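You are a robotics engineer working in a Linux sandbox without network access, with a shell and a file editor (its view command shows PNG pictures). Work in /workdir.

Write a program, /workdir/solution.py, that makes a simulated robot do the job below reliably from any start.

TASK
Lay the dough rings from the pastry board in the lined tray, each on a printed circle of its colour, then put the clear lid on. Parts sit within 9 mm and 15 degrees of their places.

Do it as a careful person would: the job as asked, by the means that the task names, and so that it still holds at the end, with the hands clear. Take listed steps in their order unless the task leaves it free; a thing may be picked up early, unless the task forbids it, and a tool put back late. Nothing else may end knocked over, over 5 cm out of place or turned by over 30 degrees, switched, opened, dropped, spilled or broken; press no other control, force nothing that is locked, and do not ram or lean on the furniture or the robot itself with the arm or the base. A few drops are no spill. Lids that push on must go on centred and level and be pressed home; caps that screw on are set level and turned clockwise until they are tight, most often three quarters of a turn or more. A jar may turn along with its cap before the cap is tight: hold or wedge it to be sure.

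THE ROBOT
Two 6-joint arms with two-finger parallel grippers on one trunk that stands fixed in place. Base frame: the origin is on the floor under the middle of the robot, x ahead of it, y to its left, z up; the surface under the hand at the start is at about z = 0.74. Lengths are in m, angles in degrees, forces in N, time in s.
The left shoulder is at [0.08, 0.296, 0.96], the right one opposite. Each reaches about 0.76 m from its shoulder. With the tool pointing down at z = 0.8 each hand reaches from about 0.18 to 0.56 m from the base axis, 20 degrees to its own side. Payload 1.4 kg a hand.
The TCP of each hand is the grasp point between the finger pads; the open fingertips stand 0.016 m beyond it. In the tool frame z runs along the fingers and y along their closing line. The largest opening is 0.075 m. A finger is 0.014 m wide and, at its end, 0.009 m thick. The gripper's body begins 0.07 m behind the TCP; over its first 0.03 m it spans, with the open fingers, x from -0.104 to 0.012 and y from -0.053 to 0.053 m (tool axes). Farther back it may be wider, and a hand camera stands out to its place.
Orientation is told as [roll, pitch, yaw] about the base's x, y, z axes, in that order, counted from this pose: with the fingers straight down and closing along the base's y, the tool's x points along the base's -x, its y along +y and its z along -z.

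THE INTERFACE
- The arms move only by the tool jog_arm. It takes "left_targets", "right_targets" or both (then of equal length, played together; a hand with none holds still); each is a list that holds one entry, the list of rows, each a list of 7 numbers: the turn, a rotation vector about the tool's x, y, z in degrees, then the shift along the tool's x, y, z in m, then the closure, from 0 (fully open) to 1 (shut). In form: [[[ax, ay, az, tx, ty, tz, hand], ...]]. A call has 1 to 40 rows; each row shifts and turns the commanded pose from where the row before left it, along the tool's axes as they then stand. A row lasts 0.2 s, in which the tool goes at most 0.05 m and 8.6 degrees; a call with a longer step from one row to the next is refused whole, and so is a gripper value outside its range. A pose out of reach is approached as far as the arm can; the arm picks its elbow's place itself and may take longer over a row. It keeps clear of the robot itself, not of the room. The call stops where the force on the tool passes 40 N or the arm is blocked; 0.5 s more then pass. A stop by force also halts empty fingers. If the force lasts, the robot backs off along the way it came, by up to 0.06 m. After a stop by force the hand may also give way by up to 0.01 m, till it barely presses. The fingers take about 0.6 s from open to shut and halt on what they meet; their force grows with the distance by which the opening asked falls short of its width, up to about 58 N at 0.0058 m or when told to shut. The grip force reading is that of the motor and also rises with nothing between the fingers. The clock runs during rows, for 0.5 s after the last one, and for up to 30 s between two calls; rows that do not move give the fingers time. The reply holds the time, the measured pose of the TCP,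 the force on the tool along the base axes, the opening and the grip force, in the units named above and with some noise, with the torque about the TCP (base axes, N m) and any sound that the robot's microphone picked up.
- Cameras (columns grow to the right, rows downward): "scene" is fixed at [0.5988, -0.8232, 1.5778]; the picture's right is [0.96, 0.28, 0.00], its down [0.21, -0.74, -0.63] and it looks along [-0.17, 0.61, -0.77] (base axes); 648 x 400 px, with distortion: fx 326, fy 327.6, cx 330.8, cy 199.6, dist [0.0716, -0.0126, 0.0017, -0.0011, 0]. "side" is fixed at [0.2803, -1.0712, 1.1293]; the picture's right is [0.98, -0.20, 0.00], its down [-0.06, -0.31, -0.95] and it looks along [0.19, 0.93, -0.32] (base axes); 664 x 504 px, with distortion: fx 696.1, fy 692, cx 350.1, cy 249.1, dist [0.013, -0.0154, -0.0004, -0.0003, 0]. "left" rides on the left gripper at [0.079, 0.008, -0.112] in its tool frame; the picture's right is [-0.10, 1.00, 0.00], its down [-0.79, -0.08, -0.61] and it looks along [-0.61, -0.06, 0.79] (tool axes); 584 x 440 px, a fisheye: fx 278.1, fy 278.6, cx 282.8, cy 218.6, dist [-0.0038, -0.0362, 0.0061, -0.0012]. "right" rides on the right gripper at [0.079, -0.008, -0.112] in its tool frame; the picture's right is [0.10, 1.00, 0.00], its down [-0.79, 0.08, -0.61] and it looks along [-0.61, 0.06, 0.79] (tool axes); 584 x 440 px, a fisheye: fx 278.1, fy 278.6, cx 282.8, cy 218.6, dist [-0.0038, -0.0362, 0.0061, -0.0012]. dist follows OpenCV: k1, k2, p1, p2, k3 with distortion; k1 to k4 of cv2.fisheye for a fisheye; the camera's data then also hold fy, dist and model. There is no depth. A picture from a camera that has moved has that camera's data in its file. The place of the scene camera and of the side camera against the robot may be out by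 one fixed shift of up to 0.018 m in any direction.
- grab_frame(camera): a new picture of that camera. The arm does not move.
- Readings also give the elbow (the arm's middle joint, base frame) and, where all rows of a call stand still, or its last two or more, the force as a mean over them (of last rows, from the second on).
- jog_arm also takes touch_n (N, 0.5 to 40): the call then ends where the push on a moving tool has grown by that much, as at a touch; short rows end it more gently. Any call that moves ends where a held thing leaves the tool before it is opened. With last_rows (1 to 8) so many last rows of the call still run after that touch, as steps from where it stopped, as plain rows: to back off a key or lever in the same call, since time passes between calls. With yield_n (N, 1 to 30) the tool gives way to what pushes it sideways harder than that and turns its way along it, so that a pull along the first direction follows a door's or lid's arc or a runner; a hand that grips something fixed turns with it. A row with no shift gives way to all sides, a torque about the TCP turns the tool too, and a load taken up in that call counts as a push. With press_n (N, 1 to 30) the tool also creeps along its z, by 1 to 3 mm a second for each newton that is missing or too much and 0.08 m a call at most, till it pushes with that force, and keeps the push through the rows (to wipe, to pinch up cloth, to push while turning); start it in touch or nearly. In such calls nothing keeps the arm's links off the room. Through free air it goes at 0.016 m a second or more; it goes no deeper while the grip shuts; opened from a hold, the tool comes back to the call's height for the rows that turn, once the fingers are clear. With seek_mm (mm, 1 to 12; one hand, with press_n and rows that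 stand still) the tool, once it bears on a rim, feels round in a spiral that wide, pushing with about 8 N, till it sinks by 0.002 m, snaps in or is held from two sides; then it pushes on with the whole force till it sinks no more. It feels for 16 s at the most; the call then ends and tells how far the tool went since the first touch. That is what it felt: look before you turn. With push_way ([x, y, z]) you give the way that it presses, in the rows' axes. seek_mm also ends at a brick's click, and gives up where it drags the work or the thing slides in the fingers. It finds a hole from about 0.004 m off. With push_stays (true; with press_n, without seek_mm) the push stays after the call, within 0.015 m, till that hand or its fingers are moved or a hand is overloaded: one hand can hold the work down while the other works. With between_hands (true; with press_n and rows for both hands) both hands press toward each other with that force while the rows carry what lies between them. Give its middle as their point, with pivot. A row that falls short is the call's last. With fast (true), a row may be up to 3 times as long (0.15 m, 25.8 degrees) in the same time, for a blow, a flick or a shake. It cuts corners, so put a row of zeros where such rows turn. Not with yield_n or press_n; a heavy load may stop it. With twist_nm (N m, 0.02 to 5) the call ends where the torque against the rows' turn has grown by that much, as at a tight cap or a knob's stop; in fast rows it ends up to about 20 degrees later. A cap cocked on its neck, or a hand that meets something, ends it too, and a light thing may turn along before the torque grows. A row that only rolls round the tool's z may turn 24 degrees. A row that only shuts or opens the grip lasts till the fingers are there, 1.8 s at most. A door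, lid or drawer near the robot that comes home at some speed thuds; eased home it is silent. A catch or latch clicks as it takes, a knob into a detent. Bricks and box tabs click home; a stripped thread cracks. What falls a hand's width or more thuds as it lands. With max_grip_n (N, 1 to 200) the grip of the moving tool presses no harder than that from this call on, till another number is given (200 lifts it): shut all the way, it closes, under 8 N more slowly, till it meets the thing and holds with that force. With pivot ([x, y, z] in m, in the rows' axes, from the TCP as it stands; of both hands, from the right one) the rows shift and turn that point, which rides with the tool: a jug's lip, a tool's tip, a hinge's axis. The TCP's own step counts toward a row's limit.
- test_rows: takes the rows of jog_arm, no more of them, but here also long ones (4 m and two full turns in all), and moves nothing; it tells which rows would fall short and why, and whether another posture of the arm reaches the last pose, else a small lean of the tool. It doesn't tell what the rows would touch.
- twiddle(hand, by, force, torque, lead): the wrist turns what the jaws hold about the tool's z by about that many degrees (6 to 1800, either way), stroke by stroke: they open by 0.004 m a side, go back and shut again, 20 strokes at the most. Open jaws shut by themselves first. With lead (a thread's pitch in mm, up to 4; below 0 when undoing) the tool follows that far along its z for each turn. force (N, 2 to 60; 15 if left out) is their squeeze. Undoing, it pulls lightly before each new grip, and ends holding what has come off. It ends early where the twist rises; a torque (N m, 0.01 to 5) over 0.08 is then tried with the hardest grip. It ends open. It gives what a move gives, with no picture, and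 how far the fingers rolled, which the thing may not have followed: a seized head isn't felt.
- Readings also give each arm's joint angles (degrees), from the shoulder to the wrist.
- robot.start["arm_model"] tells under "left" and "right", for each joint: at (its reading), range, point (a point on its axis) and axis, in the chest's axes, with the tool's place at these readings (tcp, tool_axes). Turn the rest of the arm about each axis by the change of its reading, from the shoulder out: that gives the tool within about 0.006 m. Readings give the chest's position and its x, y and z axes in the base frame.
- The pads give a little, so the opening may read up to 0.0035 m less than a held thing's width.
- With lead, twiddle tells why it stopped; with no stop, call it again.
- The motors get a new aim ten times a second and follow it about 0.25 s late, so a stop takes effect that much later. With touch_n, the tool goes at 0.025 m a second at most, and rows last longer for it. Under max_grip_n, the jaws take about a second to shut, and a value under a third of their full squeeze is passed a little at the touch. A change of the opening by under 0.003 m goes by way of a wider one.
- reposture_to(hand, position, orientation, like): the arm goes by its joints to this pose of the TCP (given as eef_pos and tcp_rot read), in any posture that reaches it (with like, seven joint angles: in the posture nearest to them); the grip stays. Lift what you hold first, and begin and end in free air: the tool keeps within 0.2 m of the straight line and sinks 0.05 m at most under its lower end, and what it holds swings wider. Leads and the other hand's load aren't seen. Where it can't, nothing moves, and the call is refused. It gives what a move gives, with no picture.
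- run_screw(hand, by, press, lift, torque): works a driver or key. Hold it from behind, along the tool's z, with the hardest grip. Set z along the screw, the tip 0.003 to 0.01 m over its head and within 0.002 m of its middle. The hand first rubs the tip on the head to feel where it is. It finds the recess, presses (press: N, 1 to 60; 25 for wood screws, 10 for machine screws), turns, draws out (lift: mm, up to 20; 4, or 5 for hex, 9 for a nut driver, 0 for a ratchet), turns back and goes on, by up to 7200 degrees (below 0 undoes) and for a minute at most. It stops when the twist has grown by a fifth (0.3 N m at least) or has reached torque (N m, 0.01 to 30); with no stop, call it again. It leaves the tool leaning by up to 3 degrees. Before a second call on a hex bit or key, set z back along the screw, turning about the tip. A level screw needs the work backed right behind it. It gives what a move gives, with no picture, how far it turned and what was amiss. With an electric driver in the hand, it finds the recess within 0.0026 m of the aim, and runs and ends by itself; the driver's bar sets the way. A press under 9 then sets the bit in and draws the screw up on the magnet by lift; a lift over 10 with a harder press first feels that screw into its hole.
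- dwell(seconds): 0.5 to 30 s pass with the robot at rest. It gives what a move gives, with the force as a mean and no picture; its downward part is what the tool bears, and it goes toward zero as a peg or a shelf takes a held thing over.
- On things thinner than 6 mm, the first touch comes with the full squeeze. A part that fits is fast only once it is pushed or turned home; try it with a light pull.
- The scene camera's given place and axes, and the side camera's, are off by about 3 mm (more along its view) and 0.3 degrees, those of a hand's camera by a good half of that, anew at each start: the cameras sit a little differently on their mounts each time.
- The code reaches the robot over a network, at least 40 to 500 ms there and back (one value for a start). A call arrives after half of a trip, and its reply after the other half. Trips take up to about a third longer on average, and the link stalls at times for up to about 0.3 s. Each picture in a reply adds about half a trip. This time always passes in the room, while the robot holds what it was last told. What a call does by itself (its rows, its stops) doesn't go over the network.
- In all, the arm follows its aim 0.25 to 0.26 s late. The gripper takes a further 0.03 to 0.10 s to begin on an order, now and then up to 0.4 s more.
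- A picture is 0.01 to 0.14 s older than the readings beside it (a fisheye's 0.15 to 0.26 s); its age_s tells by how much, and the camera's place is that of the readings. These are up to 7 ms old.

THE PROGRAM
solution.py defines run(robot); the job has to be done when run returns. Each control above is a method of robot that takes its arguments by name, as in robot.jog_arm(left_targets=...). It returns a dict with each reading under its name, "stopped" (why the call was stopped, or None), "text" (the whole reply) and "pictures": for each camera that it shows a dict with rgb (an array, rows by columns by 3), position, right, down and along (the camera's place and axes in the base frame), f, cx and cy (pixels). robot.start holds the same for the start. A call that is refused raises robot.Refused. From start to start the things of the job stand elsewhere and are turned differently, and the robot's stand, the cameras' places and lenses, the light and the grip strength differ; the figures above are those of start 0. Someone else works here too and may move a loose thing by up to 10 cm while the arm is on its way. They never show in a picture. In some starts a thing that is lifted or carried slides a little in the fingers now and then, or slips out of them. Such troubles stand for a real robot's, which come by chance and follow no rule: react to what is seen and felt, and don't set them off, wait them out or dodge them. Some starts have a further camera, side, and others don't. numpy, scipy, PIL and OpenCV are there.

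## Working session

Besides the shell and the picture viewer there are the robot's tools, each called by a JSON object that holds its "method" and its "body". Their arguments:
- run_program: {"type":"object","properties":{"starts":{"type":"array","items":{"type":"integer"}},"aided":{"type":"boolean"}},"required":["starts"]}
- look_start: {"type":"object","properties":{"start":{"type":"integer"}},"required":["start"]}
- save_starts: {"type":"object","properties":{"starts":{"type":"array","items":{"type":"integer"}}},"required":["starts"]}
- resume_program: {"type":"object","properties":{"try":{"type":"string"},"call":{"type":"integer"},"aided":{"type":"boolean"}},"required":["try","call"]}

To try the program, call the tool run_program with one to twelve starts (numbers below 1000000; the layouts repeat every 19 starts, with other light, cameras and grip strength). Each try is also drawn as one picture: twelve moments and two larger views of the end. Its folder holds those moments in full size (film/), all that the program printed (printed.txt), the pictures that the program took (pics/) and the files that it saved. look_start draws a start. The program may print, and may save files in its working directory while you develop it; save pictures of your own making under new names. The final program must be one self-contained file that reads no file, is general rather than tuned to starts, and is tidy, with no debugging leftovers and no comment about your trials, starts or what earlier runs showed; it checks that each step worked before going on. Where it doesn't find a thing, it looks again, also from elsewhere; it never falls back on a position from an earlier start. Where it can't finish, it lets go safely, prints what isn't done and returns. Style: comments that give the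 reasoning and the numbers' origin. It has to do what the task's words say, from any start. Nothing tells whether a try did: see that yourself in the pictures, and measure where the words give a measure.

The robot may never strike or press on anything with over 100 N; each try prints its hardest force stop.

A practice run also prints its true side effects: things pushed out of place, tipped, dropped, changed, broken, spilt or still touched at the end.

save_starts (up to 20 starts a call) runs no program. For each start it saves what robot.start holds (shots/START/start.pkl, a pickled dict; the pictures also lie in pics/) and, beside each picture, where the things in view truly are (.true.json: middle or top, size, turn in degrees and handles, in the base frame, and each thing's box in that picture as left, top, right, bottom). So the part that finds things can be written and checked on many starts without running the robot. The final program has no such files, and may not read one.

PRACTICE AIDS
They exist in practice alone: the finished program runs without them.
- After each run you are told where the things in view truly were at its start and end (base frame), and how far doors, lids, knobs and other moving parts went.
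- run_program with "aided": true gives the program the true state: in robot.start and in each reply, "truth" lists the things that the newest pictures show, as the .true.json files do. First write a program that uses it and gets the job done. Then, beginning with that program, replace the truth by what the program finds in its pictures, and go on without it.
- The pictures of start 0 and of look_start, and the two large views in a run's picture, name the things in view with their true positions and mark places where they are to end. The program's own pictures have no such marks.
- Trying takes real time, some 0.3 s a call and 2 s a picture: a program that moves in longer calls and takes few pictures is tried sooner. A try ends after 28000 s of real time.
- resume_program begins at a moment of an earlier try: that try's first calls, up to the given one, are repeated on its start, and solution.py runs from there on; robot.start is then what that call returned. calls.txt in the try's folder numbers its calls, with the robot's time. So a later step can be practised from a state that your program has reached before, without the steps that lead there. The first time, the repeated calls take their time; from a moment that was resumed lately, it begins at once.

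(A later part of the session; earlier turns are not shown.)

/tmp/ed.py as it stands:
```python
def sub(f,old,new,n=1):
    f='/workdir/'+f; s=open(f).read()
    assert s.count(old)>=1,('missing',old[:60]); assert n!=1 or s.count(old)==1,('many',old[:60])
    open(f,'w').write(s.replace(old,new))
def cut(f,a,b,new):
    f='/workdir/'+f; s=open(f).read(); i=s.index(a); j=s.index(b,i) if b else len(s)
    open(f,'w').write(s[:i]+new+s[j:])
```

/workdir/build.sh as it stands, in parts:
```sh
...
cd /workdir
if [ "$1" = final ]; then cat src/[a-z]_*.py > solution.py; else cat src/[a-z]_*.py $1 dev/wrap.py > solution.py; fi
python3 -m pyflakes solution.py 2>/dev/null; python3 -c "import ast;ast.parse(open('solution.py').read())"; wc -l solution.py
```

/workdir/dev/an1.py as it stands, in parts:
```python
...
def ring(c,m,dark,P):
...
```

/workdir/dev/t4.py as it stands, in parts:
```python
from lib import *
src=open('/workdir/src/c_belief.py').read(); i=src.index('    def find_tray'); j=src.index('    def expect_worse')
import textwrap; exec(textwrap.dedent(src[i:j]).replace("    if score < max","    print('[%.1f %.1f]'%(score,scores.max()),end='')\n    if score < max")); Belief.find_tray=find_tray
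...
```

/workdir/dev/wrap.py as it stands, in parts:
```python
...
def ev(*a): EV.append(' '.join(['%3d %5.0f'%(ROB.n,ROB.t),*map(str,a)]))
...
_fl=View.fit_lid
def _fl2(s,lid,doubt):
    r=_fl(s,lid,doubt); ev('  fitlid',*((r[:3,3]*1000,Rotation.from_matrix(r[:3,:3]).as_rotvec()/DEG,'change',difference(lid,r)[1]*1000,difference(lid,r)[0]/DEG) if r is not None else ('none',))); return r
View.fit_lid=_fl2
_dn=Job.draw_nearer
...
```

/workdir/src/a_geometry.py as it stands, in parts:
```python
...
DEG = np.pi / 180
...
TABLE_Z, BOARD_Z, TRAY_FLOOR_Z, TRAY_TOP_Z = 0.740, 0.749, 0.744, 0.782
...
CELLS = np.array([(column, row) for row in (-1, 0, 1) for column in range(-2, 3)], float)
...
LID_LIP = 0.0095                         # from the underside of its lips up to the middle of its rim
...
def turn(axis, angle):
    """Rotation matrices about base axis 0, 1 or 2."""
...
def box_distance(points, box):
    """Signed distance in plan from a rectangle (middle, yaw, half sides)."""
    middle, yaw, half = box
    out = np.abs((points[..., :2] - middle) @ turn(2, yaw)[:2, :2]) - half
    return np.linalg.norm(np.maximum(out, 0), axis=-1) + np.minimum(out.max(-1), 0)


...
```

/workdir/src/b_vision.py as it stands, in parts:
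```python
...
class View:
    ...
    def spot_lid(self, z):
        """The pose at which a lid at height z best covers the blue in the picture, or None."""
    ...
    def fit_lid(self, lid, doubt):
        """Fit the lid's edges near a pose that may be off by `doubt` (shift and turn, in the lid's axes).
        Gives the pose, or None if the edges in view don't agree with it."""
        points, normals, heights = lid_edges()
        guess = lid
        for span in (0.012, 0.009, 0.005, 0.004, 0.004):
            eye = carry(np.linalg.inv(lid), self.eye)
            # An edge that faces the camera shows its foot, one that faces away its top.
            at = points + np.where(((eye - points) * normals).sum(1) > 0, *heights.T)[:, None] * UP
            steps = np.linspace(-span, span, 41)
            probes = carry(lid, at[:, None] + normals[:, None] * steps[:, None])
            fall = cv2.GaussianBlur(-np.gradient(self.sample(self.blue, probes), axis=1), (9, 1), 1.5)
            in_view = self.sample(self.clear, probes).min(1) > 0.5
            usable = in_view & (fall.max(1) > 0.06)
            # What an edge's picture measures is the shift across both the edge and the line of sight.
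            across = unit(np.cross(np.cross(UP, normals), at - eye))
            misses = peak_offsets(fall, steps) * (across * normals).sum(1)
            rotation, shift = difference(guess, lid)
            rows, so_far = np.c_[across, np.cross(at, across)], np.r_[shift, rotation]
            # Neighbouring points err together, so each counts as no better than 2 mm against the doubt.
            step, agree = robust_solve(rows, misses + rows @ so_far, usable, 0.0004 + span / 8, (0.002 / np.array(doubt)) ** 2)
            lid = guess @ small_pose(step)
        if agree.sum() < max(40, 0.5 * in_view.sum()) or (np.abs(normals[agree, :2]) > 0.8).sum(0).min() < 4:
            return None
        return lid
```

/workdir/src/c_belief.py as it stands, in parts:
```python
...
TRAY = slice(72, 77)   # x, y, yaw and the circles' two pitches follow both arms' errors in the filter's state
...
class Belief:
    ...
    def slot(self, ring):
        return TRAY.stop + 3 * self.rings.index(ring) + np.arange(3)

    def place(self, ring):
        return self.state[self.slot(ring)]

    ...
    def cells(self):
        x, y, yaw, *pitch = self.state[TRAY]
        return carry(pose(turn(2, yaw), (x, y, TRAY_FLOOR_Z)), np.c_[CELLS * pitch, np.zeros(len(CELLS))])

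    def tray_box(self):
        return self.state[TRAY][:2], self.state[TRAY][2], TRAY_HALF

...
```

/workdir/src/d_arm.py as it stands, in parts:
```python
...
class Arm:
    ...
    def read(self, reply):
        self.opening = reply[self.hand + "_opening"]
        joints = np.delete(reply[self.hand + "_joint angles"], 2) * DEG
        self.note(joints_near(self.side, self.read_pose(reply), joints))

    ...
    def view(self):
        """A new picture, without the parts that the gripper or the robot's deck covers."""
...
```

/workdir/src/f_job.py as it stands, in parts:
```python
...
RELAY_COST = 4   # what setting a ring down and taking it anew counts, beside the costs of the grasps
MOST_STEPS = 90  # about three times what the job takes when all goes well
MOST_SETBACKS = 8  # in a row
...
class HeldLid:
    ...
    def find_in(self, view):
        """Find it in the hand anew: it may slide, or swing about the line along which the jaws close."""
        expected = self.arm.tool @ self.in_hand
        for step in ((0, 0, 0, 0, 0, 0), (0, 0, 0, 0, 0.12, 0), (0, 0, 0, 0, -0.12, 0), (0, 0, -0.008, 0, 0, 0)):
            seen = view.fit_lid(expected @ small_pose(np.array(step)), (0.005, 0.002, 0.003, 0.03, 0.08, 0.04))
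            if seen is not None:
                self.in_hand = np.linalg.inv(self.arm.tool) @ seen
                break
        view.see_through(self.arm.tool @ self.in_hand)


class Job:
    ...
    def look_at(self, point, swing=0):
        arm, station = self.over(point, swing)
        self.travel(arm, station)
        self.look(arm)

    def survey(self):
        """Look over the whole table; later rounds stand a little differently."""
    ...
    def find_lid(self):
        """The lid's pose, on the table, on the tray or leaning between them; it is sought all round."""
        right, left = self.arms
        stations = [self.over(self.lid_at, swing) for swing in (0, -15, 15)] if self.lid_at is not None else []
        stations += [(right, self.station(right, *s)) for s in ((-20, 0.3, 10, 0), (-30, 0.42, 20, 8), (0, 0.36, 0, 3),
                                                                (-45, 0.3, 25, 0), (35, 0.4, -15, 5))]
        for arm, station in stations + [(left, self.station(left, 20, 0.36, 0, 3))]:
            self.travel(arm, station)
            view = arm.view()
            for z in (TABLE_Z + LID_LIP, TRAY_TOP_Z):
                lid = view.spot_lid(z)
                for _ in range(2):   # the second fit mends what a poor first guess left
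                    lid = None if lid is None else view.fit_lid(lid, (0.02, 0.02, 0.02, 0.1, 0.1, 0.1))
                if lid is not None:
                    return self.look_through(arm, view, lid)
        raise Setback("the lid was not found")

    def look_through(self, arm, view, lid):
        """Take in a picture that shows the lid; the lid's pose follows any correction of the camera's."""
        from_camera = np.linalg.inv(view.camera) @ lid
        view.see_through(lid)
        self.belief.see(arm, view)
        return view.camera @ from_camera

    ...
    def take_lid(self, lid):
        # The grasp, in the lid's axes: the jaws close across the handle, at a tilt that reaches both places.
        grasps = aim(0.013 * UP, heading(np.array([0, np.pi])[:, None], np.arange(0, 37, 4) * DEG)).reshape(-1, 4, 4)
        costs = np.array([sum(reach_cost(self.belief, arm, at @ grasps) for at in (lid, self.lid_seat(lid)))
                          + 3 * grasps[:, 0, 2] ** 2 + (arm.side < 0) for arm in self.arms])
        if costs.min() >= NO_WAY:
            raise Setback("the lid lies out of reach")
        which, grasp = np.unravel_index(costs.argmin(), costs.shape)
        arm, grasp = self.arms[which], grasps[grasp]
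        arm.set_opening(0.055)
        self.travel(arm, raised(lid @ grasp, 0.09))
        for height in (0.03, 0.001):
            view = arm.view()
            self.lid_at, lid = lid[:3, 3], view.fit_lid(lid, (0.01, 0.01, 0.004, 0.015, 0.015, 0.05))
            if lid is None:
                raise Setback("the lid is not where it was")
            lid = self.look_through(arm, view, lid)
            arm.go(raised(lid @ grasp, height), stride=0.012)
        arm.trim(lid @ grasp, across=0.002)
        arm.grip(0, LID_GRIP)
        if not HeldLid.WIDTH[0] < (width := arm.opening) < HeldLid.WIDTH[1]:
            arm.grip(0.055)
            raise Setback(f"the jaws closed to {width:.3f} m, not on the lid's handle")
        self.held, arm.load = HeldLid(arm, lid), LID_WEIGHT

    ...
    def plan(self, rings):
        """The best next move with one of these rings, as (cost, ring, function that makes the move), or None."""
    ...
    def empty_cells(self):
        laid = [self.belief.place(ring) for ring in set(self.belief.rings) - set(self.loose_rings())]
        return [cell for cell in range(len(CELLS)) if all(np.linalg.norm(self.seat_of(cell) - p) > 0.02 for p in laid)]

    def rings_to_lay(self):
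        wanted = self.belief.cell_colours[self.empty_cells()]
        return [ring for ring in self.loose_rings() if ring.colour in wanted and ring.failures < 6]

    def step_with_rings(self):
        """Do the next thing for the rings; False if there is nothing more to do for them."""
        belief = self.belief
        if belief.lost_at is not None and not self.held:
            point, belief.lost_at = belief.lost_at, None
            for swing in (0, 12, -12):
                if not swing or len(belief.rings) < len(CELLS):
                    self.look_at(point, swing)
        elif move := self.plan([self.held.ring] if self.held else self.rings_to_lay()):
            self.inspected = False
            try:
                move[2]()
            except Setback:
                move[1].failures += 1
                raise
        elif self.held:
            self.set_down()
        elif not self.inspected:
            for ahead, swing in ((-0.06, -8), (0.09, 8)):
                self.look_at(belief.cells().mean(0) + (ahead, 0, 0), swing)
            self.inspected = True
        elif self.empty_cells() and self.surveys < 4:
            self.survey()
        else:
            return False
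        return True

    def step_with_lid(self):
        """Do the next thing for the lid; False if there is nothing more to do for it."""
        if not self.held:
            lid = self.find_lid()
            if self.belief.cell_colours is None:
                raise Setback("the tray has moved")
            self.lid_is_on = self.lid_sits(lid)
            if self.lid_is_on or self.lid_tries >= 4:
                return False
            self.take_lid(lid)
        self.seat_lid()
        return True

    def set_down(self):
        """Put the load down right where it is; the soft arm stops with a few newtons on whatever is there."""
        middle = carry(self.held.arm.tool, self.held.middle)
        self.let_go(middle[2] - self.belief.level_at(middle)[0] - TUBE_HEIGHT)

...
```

View /workdir/runs/019_start12/film.png

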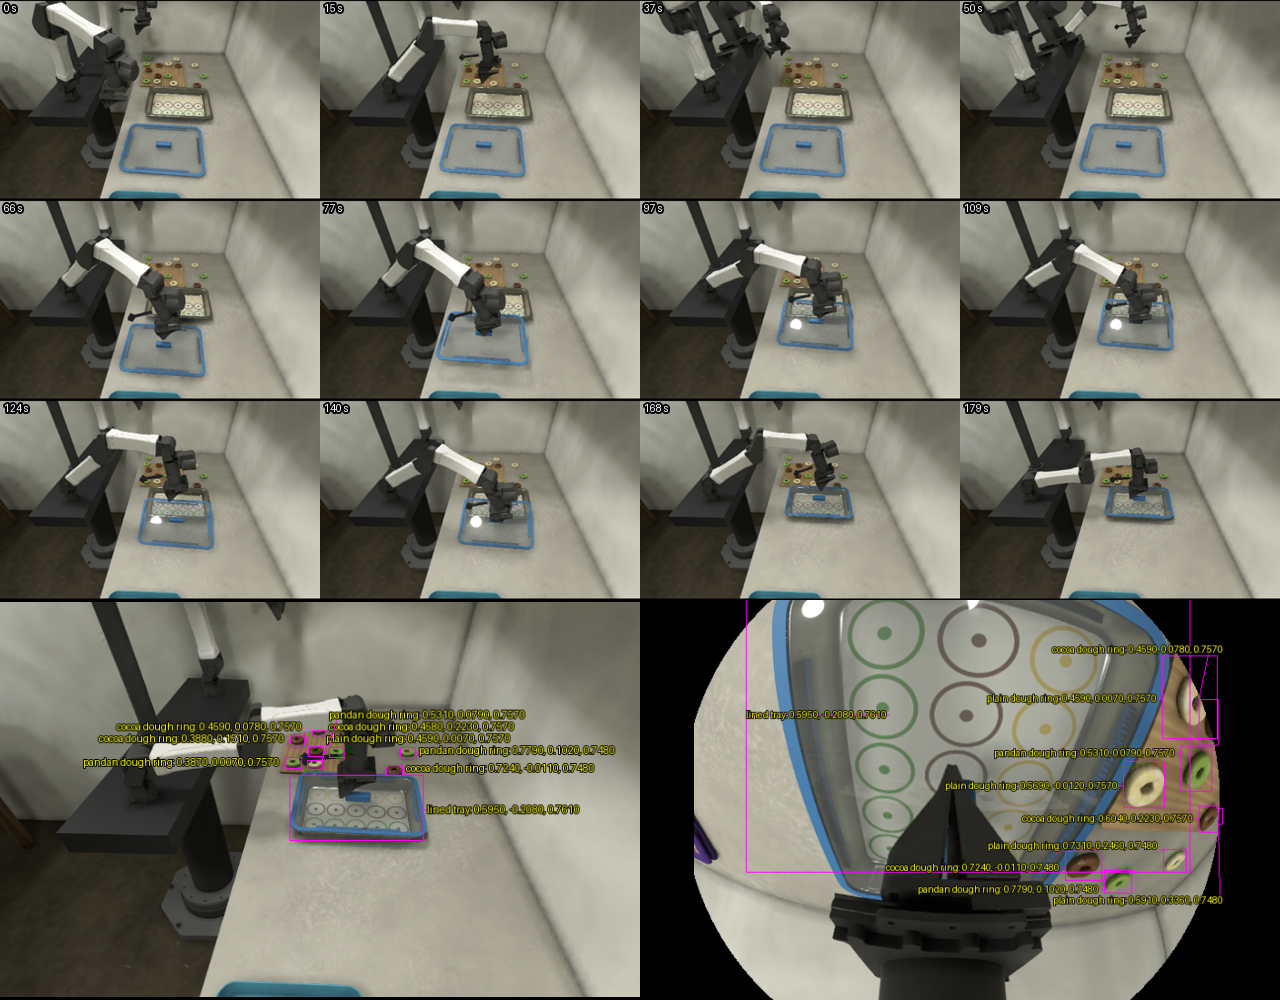

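```bash
cd /workdir && python3 - <<'EOF'
exec(open('/tmp/ed.py').read())
A,B,C,D,E,F=['src/'+n for n in ('a_geometry.py','b_vision.py','c_belief.py','d_arm.py','e_planner.py','f_job.py')]
sub(B,'''        Gives the pose, or None if the edges in view don't agree with it."""''','''        Gives the pose and how many points of its edges agree with it, or (None, 0) if too few do."""''')
sub(B,'''.sum(0).min() < 4:
            return None
        return lid
''','''.sum(0).min() < 4:
            return None, 0
        return lid, agree.sum()

    def find_lid(self):
        """The pose of a lid on the table, on the tray or leaning between them, or None."""
        fits = []
        for z in (TABLE_Z + LID_LIP, TRAY_TOP_Z):
            fit = self.spot_lid(z), 0
            for _ in range(3):   # each fit mends some of what a poor first guess left
                fit = fit if fit[0] is None else self.fit_lid(fit[0], (0.02, 0.02, 0.02, 0.1, 0.1, 0.1))
            fits.append(fit)
        return max(fits, key=lambda fit: fit[1])[0]
''')
sub(F,'''            for z in (TABLE_Z + LID_LIP, TRAY_TOP_Z):
                lid = view.spot_lid(z)
                for _ in range(2):   # the second fit mends what a poor first guess left
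                    lid = None if lid is None else view.fit_lid(lid, (0.02, 0.02, 0.02, 0.1, 0.1, 0.1))
                if lid is not None:
                    return self.look_through(arm, view, lid)
''','''            if (lid := view.find_lid()) is not None:
                return self.look_through(arm, view, lid)
''')
sub(F,'''"""The lid's pose, on the table, on the tray or leaning between them; it is sought all round."""''','''"""The lid's pose; it is sought where it last was, then all round."""''')
sub(F,"seen = view.fit_lid(expected @","seen, _ = view.fit_lid(expected @")
sub(F,"self.lid_at, lid = lid[:3, 3], view.fit_lid(lid, (0.01, 0.01, 0.004, 0.015, 0.015, 0.05))","self.lid_at = lid[:3, 3]\n            lid, _ = view.fit_lid(lid, (0.01, 0.01, 0.004, 0.015, 0.015, 0.05))")
cut(F,'    def step_with_rings(self):','    def step_with_lid(self):','''    def inspect_tray(self):
        for ahead, swing in ((-0.06, -8), (0.09, 8)):
            self.look_at(self.belief.cells().mean(0) + (ahead, 0, 0), swing)
        self.inspected = True

    def step_with_rings(self):
        """Do the next thing for the rings; False if there is nothing more to do for them."""
        belief = self.belief
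        rings = [self.held.ring] if self.held else self.rings_to_lay()
        if belief.lost_at is not None and not self.held:
            point, belief.lost_at = belief.lost_at, None
            for swing in (0, 12, -12):
                if not swing or len(belief.rings) < len(CELLS):
                    self.look_at(point, swing)
        elif not self.held and not self.inspected and any(ring.layings for ring in rings):
            self.inspect_tray()   # a slanting look can be millimetres off: none is laid again without one from above
        elif move := self.plan(rings):
            self.inspected = False
            try:
                move[2]()
            except Setback:
                move[1].failures += 1
                raise
        elif self.held:
            self.set_down()
        elif not self.inspected:
            self.inspect_tray()
        elif self.empty_cells() and self.surveys < 4:
            self.survey()
        else:
            return False
        return True

''')
sub(F,"MOST_STEPS = 90  # about three times","MOST_STEPS = 100  # about four times")
sub('dev/wrap.py',"r=_fl(s,lid,doubt); ev('  fitlid',","r,n=_fl(s,lid,doubt); ev('  fitlid',n,")
sub('dev/wrap.py',"if r is not None else ('none',))); return r\nView","if r is not None else ('none',))); return r,n\nView")
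EOF
cat > dev/e7.py <<'EOF'

# full job; the believed tray (with the rings in it) is displaced three times, as if someone had moved the real one
_job_run=run
def run(robot):
    rng=np.random.default_rng(int(robot.start['left_eef_pos'][0]*1e4)); n={'pick':0,'lid':0}
    def shove(B,d,yaw):
        c=B.cells().mean(0); box=B.tray_box(); box=(box[0].copy(),box[1],box[2])
        for r in B.rings:
            if box_distance(B.place(r),box)<0: B.state[B.slot(r)]=c+turn(2,yaw)@(B.place(r)-c)+(*d,0)
        B.state[TRAY][:3]+=(*d,yaw); ev('SHOVE',np.array(d)*1000,yaw/DEG); print('%.0f'%ROB.t,'shove',np.array(d)*1000,round(yaw/DEG))
    def rand():
        a=rng.uniform(0,2*np.pi); return rng.uniform(.02,.09)*np.array([np.cos(a),abs(np.sin(a))*-1]),rng.choice([0,rng.uniform(-8,8)*DEG])
    pick,take=Job.pick,Job.take_lid; k1,k2=rng.integers(1,5),rng.integers(7,14)
    def pick2(s,*a):
        pick(s,*a); n['pick']+=1
        if n['pick']==k1: shove(s.belief,*rand())
        if n['pick']==k2: shove(s.belief,*(rand() if rng.random()<.5 else ((rng.choice([-.0587,.0587]),0),0)))
    def take2(s,lid):
        take(s,lid); n['lid']+=1
        if n['lid']==1: shove(s.belief,*(rand() if rng.random()<.6 else ((rng.choice([-.0587,.0587]),0),0)))
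    Job.pick,Job.take_lid=pick2,take2
    _job_run(robot)
EOF
./build.sh dev/e7.py
```

```text
1896 solution.py
```

{"method": "run_program", "body": {"starts": [114,115,116,119,122,124,125,129], "aided": true}}

```text
start 114: the program ran to its end; ended at 742 s after 407 calls; force stops 0; side effects: none; picture: runs/020_start114/film.png
truly, at the start (base frame, m): lined tray middle [0.454, -0.203, 0.761], turned -90.0 degrees; plain dough ring middle [0.267, 0.255, 0.757], turned -88.0 degrees; plain dough ring middle [0.417, -0.009, 0.757], turned 1.0 degrees; plain dough ring middle [0.344, 0.304, 0.748], turned 10.0 degrees; plain dough ring middle [0.287, 0.079, 0.757], turned -136.0 degrees; plain dough ring middle [0.636, -0.022, 0.748], turned 149.0 degrees; cocoa dough ring middle [0.358, 0.223, 0.757], turned -2.0 degrees; cocoa dough ring middle [0.502, -0.013, 0.757], turned -143.0 degrees; cocoa dough ring middle [0.288, 0.151, 0.757], turned 157.0 degrees; cocoa dough ring middle [0.359, 0.078, 0.757], turned 132.0 degrees; cocoa dough ring middle [0.436, 0.176, 0.757], turned -47.0 degrees; pandan dough ring middle [0.287, 0.007, 0.757], turned -69.0 degrees; pandan dough ring middle [0.478, 0.31, 0.748], turned -128.0 degrees; pandan dough ring middle [0.688, 0.164, 0.748], turned 67.0 degrees; pandan dough ring middle [0.666, 0.252, 0.748], turned 47.0 degrees; pandan dough ring middle [0.431, 0.079, 0.757], turned 40.0 degrees
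truly, at the end (base frame, m): lined tray middle [0.452, -0.205, 0.761], turned -91.0 degrees; plain dough ring middle [0.394, -0.14, 0.752], turned -74.0 degrees; plain dough ring middle [0.57, -0.141, 0.752], turned -41.0 degrees; plain dough ring middle [0.334, -0.14, 0.752], turned -91.0 degrees; plain dough ring middle [0.512, -0.138, 0.752], turned -176.0 degrees; plain dough ring middle [0.453, -0.14, 0.752], turned -160.0 degrees; cocoa dough ring middle [0.333, -0.204, 0.752], turned -102.0 degrees; cocoa dough ring middle [0.569, -0.207, 0.752], turned -166.0 degrees; cocoa dough ring middle [0.395, -0.204, 0.752], turned 115.0 degrees; cocoa dough ring middle [0.513, -0.205, 0.752], turned 121.0 degrees; cocoa dough ring middle [0.453, -0.205, 0.752], turned -91.0 degrees; pandan dough ring middle [0.511, -0.269, 0.752], turned -178.0 degrees; pandan dough ring middle [0.393, -0.268, 0.752], turned -175.0 degrees; pandan dough ring middle [0.335, -0.267, 0.752], turned 22.0 degrees; pandan dough ring middle [0.451, -0.27, 0.752], turned 3.0 degrees; pandan dough ring middle [0.57, -0.272, 0.752], turned 33.0 degrees
95 shove [ 14.  -50.1] 0
100 Setback: the place for a ring has moved or is taken
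112 Setback: the place for a ring has moved or is taken
192 Setback: a ring is not where it was
454 shove [47.2 -8.8] 8
460 Setback: the place for a ring has moved or is taken
693 shove [-21.8  -1.8] 0
705 Setback: the tray has moved
The rings lie on their circles and the lid is on.
TRUE n 15 worst 3.7 mean 1.6 tray [-2. -2.]

start 115: the program ran to its end; ended at 893 s after 455 calls; force stops 0; side effects: none; picture: runs/020_start115/film.png
truly, at the start (base frame, m): lined tray middle [0.42, -0.195, 0.761], turned -90.0 degrees; plain dough ring middle [0.255, 0.316, 0.748], turned 143.0 degrees; plain dough ring middle [0.539, -0.019, 0.757], turned 179.0 degrees; plain dough ring middle [0.486, 0.354, 0.748], turned 172.0 degrees; plain dough ring middle [0.287, 0.079, 0.757], turned -136.0 degrees; plain dough ring middle [0.738, 0.143, 0.748], turned -10.0 degrees; cocoa dough ring middle [0.358, 0.223, 0.757], turned -2.0 degrees; cocoa dough ring middle [0.428, -0.026, 0.757], turned -84.0 degrees; cocoa dough ring middle [0.288, 0.151, 0.757], turned 157.0 degrees; cocoa dough ring middle [0.359, 0.078, 0.757], turned 132.0 degrees; cocoa dough ring middle [0.483, 0.236, 0.757], turned -129.0 degrees; pandan dough ring middle [0.287, 0.007, 0.757], turned -69.0 degrees; pandan dough ring middle [0.63, 0.085, 0.748], turned -124.0 degrees; pandan dough ring middle [0.49, 0.137, 0.757], turned 107.0 degrees; pandan dough ring middle [0.383, 0.335, 0.748], turned 164.0 degrees; pandan dough ring middle [0.463, 0.056, 0.757], turned -32.0 degrees
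truly, at the end (base frame, m): lined tray middle [0.425, -0.196, 0.761], turned -90.0 degrees; plain dough ring middle [0.368, -0.133, 0.752], turned 23.0 degrees; plain dough ring middle [0.542, -0.133, 0.752], turned 109.0 degrees; plain dough ring middle [0.483, -0.134, 0.752], turned 114.0 degrees; plain dough ring middle [0.423, -0.131, 0.752], turned -135.0 degrees; plain dough ring middle [0.308, -0.13, 0.752], turned -28.0 degrees; cocoa dough ring middle [0.366, -0.195, 0.752], turned -41.0 degrees; cocoa dough ring middle [0.483, -0.195, 0.752], turned -125.0 degrees; cocoa dough ring middle [0.425, -0.195, 0.752], turned 103.0 degrees; cocoa dough ring middle [0.544, -0.197, 0.752], turned 94.0 degrees; cocoa dough ring middle [0.305, -0.195, 0.752], turned 165.0 degrees; pandan dough ring middle [0.482, -0.26, 0.752], turned -94.0 degrees; pandan dough ring middle [0.307, -0.26, 0.752], turned -158.0 degrees; pandan dough ring middle [0.426, -0.26, 0.752], turned 104.0 degrees; pandan dough ring middle [0.367, -0.26, 0.752], turned 110.0 degrees; pandan dough ring middle [0.54, -0.26, 0.752], turned -118.0 degrees
132 shove [-42.   -3.1] 7
137 Setback: the place for a ring has moved or is taken
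389 shove [-20.2  -1.3] 0
395 Setback: the place for a ring has moved or is taken
728 shove [ 55.4 -43.3] 0
742 Setback: the tray has moved
760 Setback: the tray was not found
779 Setback: the tray was not found
798 Setback: the tray was not found
817 Setback: the tray was not found
836 Setback: the tray was not found
855 Setback: the tray was not found
874 Setback: the tray was not found
Not done: the lid is not on
TRUE n 15 worst 2.8 mean 1.6 tray [ 5. -1.]

start 116: the program ran to its end; ended at 1049 s after 521 calls; force stops 0; side effects: none; picture: runs/020_start116/film.png
truly, at the start (base frame, m): lined tray middle [0.53, -0.104, 0.761], turned -92.0 degrees; plain dough ring middle [0.387, 0.323, 0.757], turned 90.0 degrees; plain dough ring middle [0.459, 0.107, 0.757], turned -161.0 degrees; plain dough ring middle [0.531, 0.251, 0.757], turned -27.0 degrees; plain dough ring middle [0.387, 0.179, 0.757], turned -136.0 degrees; plain dough ring middle [0.659, 0.134, 0.753], turned 111.0 degrees; cocoa dough ring middle [0.458, 0.323, 0.757], turned -2.0 degrees; cocoa dough ring middle [0.542, 0.113, 0.757], turned 161.0 degrees; cocoa dough ring middle [0.388, 0.251, 0.757], turned 157.0 degrees; cocoa dough ring middle [0.493, 0.442, 0.748], turned 167.0 degrees; cocoa dough ring middle [0.7, 0.351, 0.748], turned 29.0 degrees; pandan dough ring middle [0.387, 0.107, 0.757], turned -69.0 degrees; pandan dough ring middle [0.531, 0.323, 0.757], turned -94.0 degrees; pandan dough ring middle [0.575, 0.431, 0.748], turned 174.0 degrees; pandan dough ring middle [0.4, 0.47, 0.748], turned 58.0 degrees; pandan dough ring middle [0.636, 0.241, 0.757], turned -177.0 degrees
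truly, at the end (base frame, m): lined tray middle [0.531, -0.104, 0.761], turned -92.0 degrees; plain dough ring middle [0.531, -0.041, 0.752], turned 38.0 degrees; plain dough ring middle [0.594, -0.037, 0.752], turned -123.0 degrees; plain dough ring middle [0.416, -0.035, 0.752], turned -70.0 degrees; plain dough ring middle [0.651, -0.043, 0.752], turned -162.0 degrees; plain dough ring middle [0.475, -0.04, 0.752], turned 84.0 degrees; cocoa dough ring middle [0.529, -0.102, 0.752], turned -39.0 degrees; cocoa dough ring middle [0.649, -0.11, 0.752], turned 84.0 degrees; cocoa dough ring middle [0.593, -0.106, 0.752], turned 101.0 degrees; cocoa dough ring middle [0.468, -0.104, 0.752], turned 111.0 degrees; cocoa dough ring middle [0.415, -0.1, 0.752], turned -23.0 degrees; pandan dough ring middle [0.647, -0.169, 0.752], turned -83.0 degrees; pandan dough ring middle [0.589, -0.169, 0.752], turned -124.0 degrees; pandan dough ring middle [0.527, -0.168, 0.752], turned 109.0 degrees; pandan dough ring middle [0.411, -0.163, 0.752], turned 4.0 degrees; pandan dough ring middle [0.472, -0.167, 0.752], turned 139.0 degrees
77 shove [-20.3 -54. ] 0
82 Setback: the place for a ring has moved or is taken
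152 Setback: a ring is not where it was
486 shove [-58.7   0. ] 0
875 shove [58.7  0. ] 0
888 Setback: the tray has moved
Not done: a pandan circle has no ring on it; a cocoa circle has no ring on it; a plain circle has no ring on it; the lid is not on
TRUE n 15 worst 5.2 mean 2.4 tray [1. 0.]

start 119: the program ran to its end; ended at 875 s after 505 calls; force stops 0; side effects: none; picture: runs/020_start119/film.png
truly, at the start (base frame, m): lined tray middle [0.496, -0.205, 0.761], turned -88.0 degrees; plain dough ring middle [0.332, 0.312, 0.748], turned -160.0 degrees; plain dough ring middle [0.415, 0.001, 0.757], turned -159.0 degrees; plain dough ring middle [0.504, 0.108, 0.757], turned -9.0 degrees; plain dough ring middle [0.341, 0.071, 0.757], turned -134.0 degrees; plain dough ring middle [0.692, 0.039, 0.748], turned 152.0 degrees; cocoa dough ring middle [0.409, 0.218, 0.757], turned 0.0 degrees; cocoa dough ring middle [0.487, 0.003, 0.757], turned 109.0 degrees; cocoa dough ring middle [0.301, 0.173, 0.757], turned 113.0 degrees; cocoa dough ring middle [0.415, 0.327, 0.748], turned 1.0 degrees; cocoa dough ring middle [0.615, 0.324, 0.748], turned -79.0 degrees; pandan dough ring middle [0.343, 0.0, 0.757], turned -67.0 degrees; pandan dough ring middle [0.482, 0.22, 0.757], turned -92.0 degrees; pandan dough ring middle [0.676, 0.147, 0.748], turned -4.0 degrees; pandan dough ring middle [0.431, 0.105, 0.757], turned -92.0 degrees; pandan dough ring middle [0.566, -0.018, 0.757], turned 26.0 degrees
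truly, at the end (base frame, m): lined tray middle [0.495, -0.206, 0.761], turned -87.0 degrees; plain dough ring middle [0.437, -0.144, 0.752], turned 172.0 degrees; plain dough ring middle [0.551, -0.139, 0.752], turned -151.0 degrees; plain dough ring middle [0.492, -0.141, 0.752], turned -33.0 degrees; plain dough ring middle [0.609, -0.136, 0.752], turned -141.0 degrees; plain dough ring middle [0.378, -0.148, 0.752], turned 131.0 degrees; cocoa dough ring middle [0.495, -0.207, 0.752], turned -50.0 degrees; cocoa dough ring middle [0.612, -0.203, 0.752], turned 54.0 degrees; cocoa dough ring middle [0.552, -0.203, 0.752], turned 54.0 degrees; cocoa dough ring middle [0.433, -0.206, 0.752], turned -127.0 degrees; cocoa dough ring middle [0.377, -0.211, 0.752], turned -148.0 degrees; pandan dough ring middle [0.615, -0.264, 0.752], turned -151.0 degrees; pandan dough ring middle [0.439, -0.273, 0.752], turned -118.0 degrees; pandan dough ring middle [0.379, -0.275, 0.752], turned -34.0 degrees; pandan dough ring middle [0.555, -0.266, 0.752], turned 177.0 degrees; pandan dough ring middle [0.497, -0.27, 0.752], turned 49.0 degrees
68 shove [ 47.7 -26.2] 0
72 Setback: the place for a ring has moved or is taken
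373 shove [-58.7   0. ] 0
410 Setback: the place for a ring has moved or is taken
725 shove [58.7  0. ] 0
746 Setback: the tray has moved
Not done: the lid is not on
TRUE n 15 worst 4.6 mean 1.9 tray [-1. -1.]

start 122: the program ran to its end; ended at 1411 s after 715 calls; force stops 1, the hardest at 40 N; side effects: none; picture: runs/020_start122/film.png
truly, at the start (base frame, m): lined tray middle [0.47, -0.195, 0.761], turned -90.0 degrees; plain dough ring middle [0.337, 0.223, 0.757], turned 90.0 degrees; plain dough ring middle [0.409, 0.007, 0.757], turned -161.0 degrees; plain dough ring middle [0.481, 0.151, 0.757], turned -27.0 degrees; plain dough ring middle [0.337, 0.079, 0.757], turned -136.0 degrees; plain dough ring middle [0.513, -0.002, 0.757], turned 55.0 degrees; cocoa dough ring middle [0.408, 0.223, 0.757], turned -2.0 degrees; cocoa dough ring middle [0.688, -0.006, 0.748], turned 166.0 degrees; cocoa dough ring middle [0.338, 0.151, 0.757], turned 157.0 degrees; cocoa dough ring middle [0.409, 0.078, 0.757], turned 132.0 degrees; cocoa dough ring middle [0.701, 0.107, 0.748], turned 105.0 degrees; pandan dough ring middle [0.337, 0.007, 0.757], turned -69.0 degrees; pandan dough ring middle [0.484, 0.356, 0.748], turned -132.0 degrees; pandan dough ring middle [0.61, 0.171, 0.753], turned 1.0 degrees; pandan dough ring middle [0.397, 0.37, 0.748], turned 127.0 degrees; pandan dough ring middle [0.599, 0.351, 0.748], turned 108.0 degrees
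truly, at the end (base frame, m): lined tray middle [0.473, -0.193, 0.761], turned -89.0 degrees; plain dough ring middle [0.353, -0.135, 0.752], turned 11.0 degrees; plain dough ring middle [0.593, -0.127, 0.752], turned 118.0 degrees; plain dough ring middle [0.417, -0.127, 0.752], turned -52.0 degrees; plain dough ring middle [0.471, -0.129, 0.752], turned -154.0 degrees; plain dough ring middle [0.532, -0.127, 0.752], turned 72.0 degrees; cocoa dough ring middle [0.472, -0.194, 0.752], turned -122.0 degrees; cocoa dough ring middle [0.416, -0.195, 0.752], turned -1.0 degrees; cocoa dough ring middle [0.531, -0.192, 0.752], turned 98.0 degrees; cocoa dough ring middle [0.589, -0.192, 0.752], turned 96.0 degrees; cocoa dough ring middle [0.661, -0.186, 0.748], turned 50.0 degrees; pandan dough ring middle [0.59, -0.255, 0.752], turned -77.0 degrees; pandan dough ring middle [0.533, -0.257, 0.752], turned 173.0 degrees; pandan dough ring middle [0.471, -0.255, 0.752], turned -54.0 degrees; pandan dough ring middle [0.532, -0.256, 0.766], turned -21.0 degrees; pandan dough ring middle [0.41, -0.264, 0.751], turned 84.0 degrees
160 shove [-46.8 -67.9] 0
164 Setback: the place for a ring has moved or is taken
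184 Setback: the tray was not found
424 shove [50.9 -4.5] 0
799 Setback: the jaws closed to 0.000 m, not on a ring
848 Setback: the right arm stopped: stopped in row 3 (right hand): the force on the tool passed its limit at 40 N (the read
868 Setback: a ring is not where it was
902 Setback: the jaws closed to 0.031 m, not on a ring
994 Setback: a ring is not where it was
1070 Setback: a ring is not where it was
1085 Setback: a ring is not where it was
1126 Setback: a ring is not where it was
1357 shove [-48.  -45.3] 0
1370 Setback: the tray has moved
Not done: a pandan circle has no ring on it; a cocoa circle has no ring on it
TRUE n 15 worst 70.9 mean 8.0 tray [3. 2.]

start 124: the program ran to its end; ended at 947 s after 511 calls; force stops 1, the hardest at 40 N; side effects: none; picture: runs/020_start124/film.png
truly, at the start (base frame, m): lined tray middle [0.374, -0.15, 0.761], turned -92.0 degrees; plain dough ring middle [0.204, 0.297, 0.757], turned -162.0 degrees; plain dough ring middle [0.309, 0.057, 0.757], turned -161.0 degrees; plain dough ring middle [0.381, 0.201, 0.757], turned -27.0 degrees; plain dough ring middle [0.237, 0.129, 0.757], turned -136.0 degrees; plain dough ring middle [0.549, 0.175, 0.748], turned 104.0 degrees; cocoa dough ring middle [0.308, 0.273, 0.757], turned -2.0 degrees; cocoa dough ring middle [0.398, 0.033, 0.757], turned 21.0 degrees; cocoa dough ring middle [0.238, 0.201, 0.757], turned 157.0 degrees; cocoa dough ring middle [0.309, 0.128, 0.757], turned 132.0 degrees; cocoa dough ring middle [0.517, 0.396, 0.748], turned -145.0 degrees; pandan dough ring middle [0.237, 0.057, 0.757], turned -69.0 degrees; pandan dough ring middle [0.642, -0.035, 0.748], turned 2.0 degrees; pandan dough ring middle [0.453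, 0.201, 0.757], turned -119.0 degrees; pandan dough ring middle [0.364, 0.369, 0.748], turned 62.0 degrees; pandan dough ring middle [0.381, 0.129, 0.757], turned 40.0 degrees
truly, at the end (base frame, m): lined tray middle [0.375, -0.15, 0.761], turned -92.0 degrees; plain dough ring middle [0.26, -0.081, 0.752], turned 152.0 degrees; plain dough ring middle [0.436, -0.089, 0.752], turned 160.0 degrees; plain dough ring middle [0.32, -0.082, 0.752], turned -46.0 degrees; plain dough ring middle [0.377, -0.086, 0.752], turned -177.0 degrees; plain dough ring middle [0.494, -0.089, 0.752], turned 76.0 degrees; cocoa dough ring middle [0.317, -0.15, 0.752], turned 2.0 degrees; cocoa dough ring middle [0.492, -0.154, 0.752], turned -5.0 degrees; cocoa dough ring middle [0.258, -0.146, 0.752], turned -161.0 degrees; cocoa dough ring middle [0.372, -0.153, 0.752], turned 138.0 degrees; cocoa dough ring middle [0.434, -0.155, 0.752], turned 164.0 degrees; pandan dough ring middle [0.37, -0.214, 0.752], turned -67.0 degrees; pandan dough ring middle [0.491, -0.219, 0.752], turned -53.0 degrees; pandan dough ring middle [0.434, -0.217, 0.752], turned -166.0 degrees; pandan dough ring middle [0.253, -0.208, 0.752], turned -117.0 degrees; pandan dough ring middle [0.314, -0.213, 0.752], turned 41.0 degrees
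177 shove [-21.  -51.5] 8
184 Setback: the place for a ring has moved or is taken
314 Setback: the left arm stopped: stopped in row 1 (left hand): the force on the tool passed its limit at 40 N (the readin
488 shove [-60.3 -38.8] 7
492 Setback: the place for a ring has moved or is taken
550 Setback: the jaws closed to 0.000 m, not on a ring
825 shove [-43.3 -37.9] 7
838 Setback: the tray has moved
The rings lie on their circles and the lid is on.
TRUE n 15 worst 4.2 mean 1.7 tray [1. 0.]

start 125: the program ran to its end; ended at 1150 s after 661 calls; force stops 0; side effects: none; picture: runs/020_start125/film.png
truly, at the start (base frame, m): lined tray middle [0.52, -0.095, 0.761], turned -90.0 degrees; plain dough ring middle [0.374, 0.368, 0.756], turned -167.0 degrees; plain dough ring middle [0.493, 0.081, 0.757], turned 9.0 degrees; plain dough ring middle [0.648, 0.429, 0.748], turned 21.0 degrees; plain dough ring middle [0.387, 0.179, 0.757], turned -136.0 degrees; plain dough ring middle [0.775, 0.101, 0.748], turned -177.0 degrees; cocoa dough ring middle [0.458, 0.323, 0.757], turned -2.0 degrees; cocoa dough ring middle [0.607, 0.088, 0.757], turned -151.0 degrees; cocoa dough ring middle [0.388, 0.251, 0.757], turned 157.0 degrees; cocoa dough ring middle [0.459, 0.178, 0.757], turned 132.0 degrees; cocoa dough ring middle [0.562, 0.43, 0.748], turned 134.0 degrees; pandan dough ring middle [0.387, 0.107, 0.757], turned -69.0 degrees; pandan dough ring middle [0.604, 0.178, 0.757], turned 136.0 degrees; pandan dough ring middle [0.759, 0.29, 0.748], turned 35.0 degrees; pandan dough ring middle [0.459, 0.251, 0.757], turned 65.0 degrees; pandan dough ring middle [0.534, 0.257, 0.757], turned -100.0 degrees
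truly, at the end (base frame, m): lined tray middle [0.52, -0.095, 0.761], turned -90.0 degrees; plain dough ring middle [0.46, -0.03, 0.752], turned 148.0 degrees; plain dough ring middle [0.637, -0.03, 0.752], turned -27.0 degrees; plain dough ring middle [0.521, -0.029, 0.752], turned -40.0 degrees; plain dough ring middle [0.579, -0.03, 0.752], turned -128.0 degrees; plain dough ring middle [0.402, -0.031, 0.752], turned 136.0 degrees; cocoa dough ring middle [0.461, -0.094, 0.752], turned -38.0 degrees; cocoa dough ring middle [0.519, -0.094, 0.752], turned -163.0 degrees; cocoa dough ring middle [0.579, -0.095, 0.752], turned 124.0 degrees; cocoa dough ring middle [0.639, -0.096, 0.752], turned 107.0 degrees; cocoa dough ring middle [0.405, -0.097, 0.752], turned 104.0 degrees; pandan dough ring middle [0.635, -0.159, 0.752], turned -78.0 degrees; pandan dough ring middle [0.518, -0.159, 0.752], turned 103.0 degrees; pandan dough ring middle [0.83, 0.182, 0.764], turned -151.0 degrees; pandan dough ring middle [0.579, -0.16, 0.752], turned 42.0 degrees; pandan dough ring middle [0.4, -0.159, 0.752], turned -142.0 degrees
94 shove [-70.8 -14.3] -4
98 Setback: the place for a ring has moved or is taken
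106 Setback: the place for a ring has moved or is taken
163 Setback: a ring is not where it was
285 Setback: the jaws closed to 0.011 m, not on a ring
499 shove [-58.7   0. ] 0
558 Setback: the jaws closed to 0.000 m, not on a ring
644 Setback: the left arm stopped: stopped in row 21 (left hand): the held thing left the tool; the commanded pose is now t
756 Setback: a ring is not where it was
975 shove [-58.7   0. ] 0
987 Setback: the tray has moved
1000 Setback: the right arm stopped: right hand out of reach, approached as far as the arm can
Not done: a pandan circle has no ring on it; a pandan circle has no ring on it; a cocoa circle has no ring on it; a plain circle has no ring on it; the lid is not on
TRUE n 15 worst 392.1 mean 27.6 tray [0. 0.]

start 129: the program ran to its end; ended at 913 s after 439 calls; force stops 0; side effects: none; picture: runs/020_start129/film.png
truly, at the start (base frame, m): lined tray middle [0.432, -0.204, 0.761], turned -88.0 degrees; plain dough ring middle [0.33, 0.348, 0.748], turned 116.0 degrees; plain dough ring middle [0.359, 0.007, 0.757], turned -161.0 degrees; plain dough ring middle [0.462, 0.103, 0.757], turned 3.0 degrees; plain dough ring middle [0.287, 0.079, 0.757], turned -136.0 degrees; plain dough ring middle [0.675, 0.156, 0.748], turned -115.0 degrees; cocoa dough ring middle [0.358, 0.223, 0.757], turned -2.0 degrees; cocoa dough ring middle [0.488, -0.008, 0.757], turned -53.0 degrees; cocoa dough ring middle [0.232, 0.158, 0.754], turned 177.0 degrees; cocoa dough ring middle [0.614, 0.287, 0.748], turned 57.0 degrees; cocoa dough ring middle [0.514, 0.188, 0.757], turned 144.0 degrees; pandan dough ring middle [0.247, -0.005, 0.757], turned 136.0 degrees; pandan dough ring middle [0.243, 0.311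, 0.748], turned -122.0 degrees; pandan dough ring middle [0.448, 0.329, 0.748], turned -98.0 degrees; pandan dough ring middle [0.359, 0.151, 0.757], turned 65.0 degrees; pandan dough ring middle [0.679, -0.057, 0.748], turned -112.0 degrees
truly, at the end (base frame, m): lined tray middle [0.432, -0.204, 0.761], turned -88.0 degrees; plain dough ring middle [0.37, -0.143, 0.752], turned 69.0 degrees; plain dough ring middle [0.548, -0.137, 0.752], turned 118.0 degrees; plain dough ring middle [0.489, -0.137, 0.752], turned 8.0 degrees; plain dough ring middle [0.43, -0.141, 0.752], turned -165.0 degrees; plain dough ring middle [0.311, -0.145, 0.752], turned 127.0 degrees; cocoa dough ring middle [0.496, -0.201, 0.752], turned -63.0 degrees; cocoa dough ring middle [0.549, -0.199, 0.752], turned -76.0 degrees; cocoa dough ring middle [0.317, -0.21, 0.752], turned 45.0 degrees; cocoa dough ring middle [0.373, -0.207, 0.752], turned 18.0 degrees; cocoa dough ring middle [0.434, -0.203, 0.752], turned 113.0 degrees; pandan dough ring middle [0.494, -0.266, 0.752], turned 125.0 degrees; pandan dough ring middle [0.378, -0.272, 0.752], turned 150.0 degrees; pandan dough ring middle [0.436, -0.27, 0.752], turned 117.0 degrees; pandan dough ring middle [0.551, -0.264, 0.752], turned -41.0 degrees; pandan dough ring middle [0.32, -0.271, 0.752], turned -74.0 degrees
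107 shove [-48.3 -39.6] 1
111 Setback: the place for a ring has moved or is taken
394 Setback: a ring is not where it was
415 shove [-68.7 -47.2] 0
455 Setback: the place for a ring has moved or is taken
475 Setback: the tray was not found
854 shove [-22.4 -65.4] 0
870 Setback: the tray has moved
The rings lie on their circles and the lid is on.
TRUE n 15 worst 5.4 mean 2.0 tray [0. 0.]
```

```bash
cd /workdir/runs && awk '$2>=128 && $2<=330' 020_start125/events.txt | grep -v inhand | cut -c1-200 | grep -v "see .*\]$" | head -70; echo; grep -n "\[7[5-9][0-9]\.\|\[8[0-9][0-9]\." 020_start125/events.txt | grep -E "see" | cut -c1-260 | head -20
```

```text
 81   139   trim [-0.9 -1.9  0.5] -> [ 1.5 -0.7  1.2] 2
 83   142   grip 0.0511 6.7 at [484.3  75.8 758.2]
 83   142   held [-1.   0.   8.7] 44
 83   142 LAY [627. -35. 752.] 0.006 cost 4.8 yaw/tilt 43 43 open 57
 91   154   trim [-2.1 -1.8 -3.8] -> [ 0.5  0.3 -0.3] 3
 92   155   grip 0.057 0.0 at [626.7 -33.9 763.5]
 94   157   laid off [4.  4.1 0.4]
 94   157 plan 12 0.5s -31.7
 94   157 PICK right plain [374. 175. 758.] cost 2.4 yaw/tilt 75 30 open 73
 98   163 SETBACK a ring is not where it was
103   177 plan 12 0.4s -31.3
103   177 PICK right plain [446. 135. 758.] cost 2.0 yaw/tilt 48 30 open 73
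109   192   trim [-0.6 -0.8 -0.5] -> [-0.6 -0.8 -0.5] 0
111   196   grip 0.051 10.0 at [445.2 134.8 756.7]
111   196   held [-0.9  0.   7.6] 30
111   196 LAY [568. -36. 752.] 0.006 cost 1.5 yaw/tilt 52 30 open 59
117   205   trim [-1.4 -2.5 -1.7] -> [ 0.4 -0.9 -0.5] 1
118   206   grip 0.0603 0.0 at [567.  -34.4 760.1]
120   209   laid off [3.2 4.1 0.4]
120   209 plan 11 0.6s -30.1
120   209 PICK right cocoa [372. 245. 758.] cost 4.0 yaw/tilt 66 40 open 63
125   217   trim [-1.2  0.9  2.2] -> [-1.2  0.9  2.2] 0
127   221   grip 0.0504 7.8 at [372.8 247.3 757.8]
127   221   held [ 1.7 -0.   7.8] 40
127   221 LAY [ 568. -101.  752.] 0.003 cost 1.6 yaw/tilt 33 40 open 61
133   232   trim [-1.1 -1.4 -0.8] -> [-0.2 -1.1  0.5] 1
134   233   grip 0.0605 0.0 at [573.  -98.5 759.4]
136   235   laid off [ 0.5 -3.9  0. ]
136   235 plan 10 0.6s -28.3
136   235 PICK left cocoa [595.  84. 756.] cost 1.6 yaw/tilt -22 34 open 69
143   251   trim [-0.8  2.4  1.1] -> [-1.3  1.1  1.1] 1
145   255   grip 0.05 11.1 at [598.8  85.7 759.3]
145   255   held [ 3.3 -0.  10.1] 35
145   255 LAY [ 510. -100.  752.] 0.003 cost 0.8 yaw/tilt -36 34 open 67
150   263   trim [-1.5 -0.1  0.8] -> [-1.5 -0.1  0.8] 0
151   264   grip 0.0666 0.0 at [ 508.9 -101.1  756.1]
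153   266   laid off [-4.   2.  -0.2]
153   266 plan 9 0.6s -28.5
153   266 PICK left plain [359. 363. 761.] cost 2.0 yaw/tilt 12 24 open 73
158   276   trim [-0.6 -0.2  0.2] -> [-0.6 -0.2  0.2] 0
160   283   grip 0.0107 12.0 at [364.1 362.5 760.7]
161   285   grip 0.0731 0.1 at [364.5 361.9 761.7]
161   285 SETBACK the jaws closed to 0.011 m, not on a ring
175   304 plan 8 0.5s -28.6
175   304 PICK left plain [638. 428. 749.] cost 2.0 yaw/tilt 12 30 open 73
180   313   trim [ 0.5 -0.6  0.2] -> [ 0.5 -0.6  0.2] 0
182   316   grip 0.0499 7.2 at [640.5 427.2 750.5]
182   316   held [2.9 0.  8.8] 31
182   316 LAY [509. -35. 752.] 0.006 cost 1.5 yaw/tilt -49 30 open 59
187   326   trim [-0.3  1.  -1. ] -> [-0.3  1.  -1. ] 0
188   328   grip 0.059 0.0 at [511.2 -36.4 761.6]
190   330   laid off [ 4.3 -2.7  0.6]
190   330 plan 7 0.6s -27.3
190   330 PICK left pandan [447. 247. 756.] cost 0.0 yaw/tilt -8 12 open 63

4:  9    13   see r (13, 17) 9 T [-3.1 -2.8  2.6] +0[776. 104. 748.] +1[611.  96. 748.] +2[605. 188. 748.]
7: 18    32   see l (15, 17) 11 T [ 0.8 17.   4.7] +2[533. 252. 757.] +2[759. 286. 748.]
```

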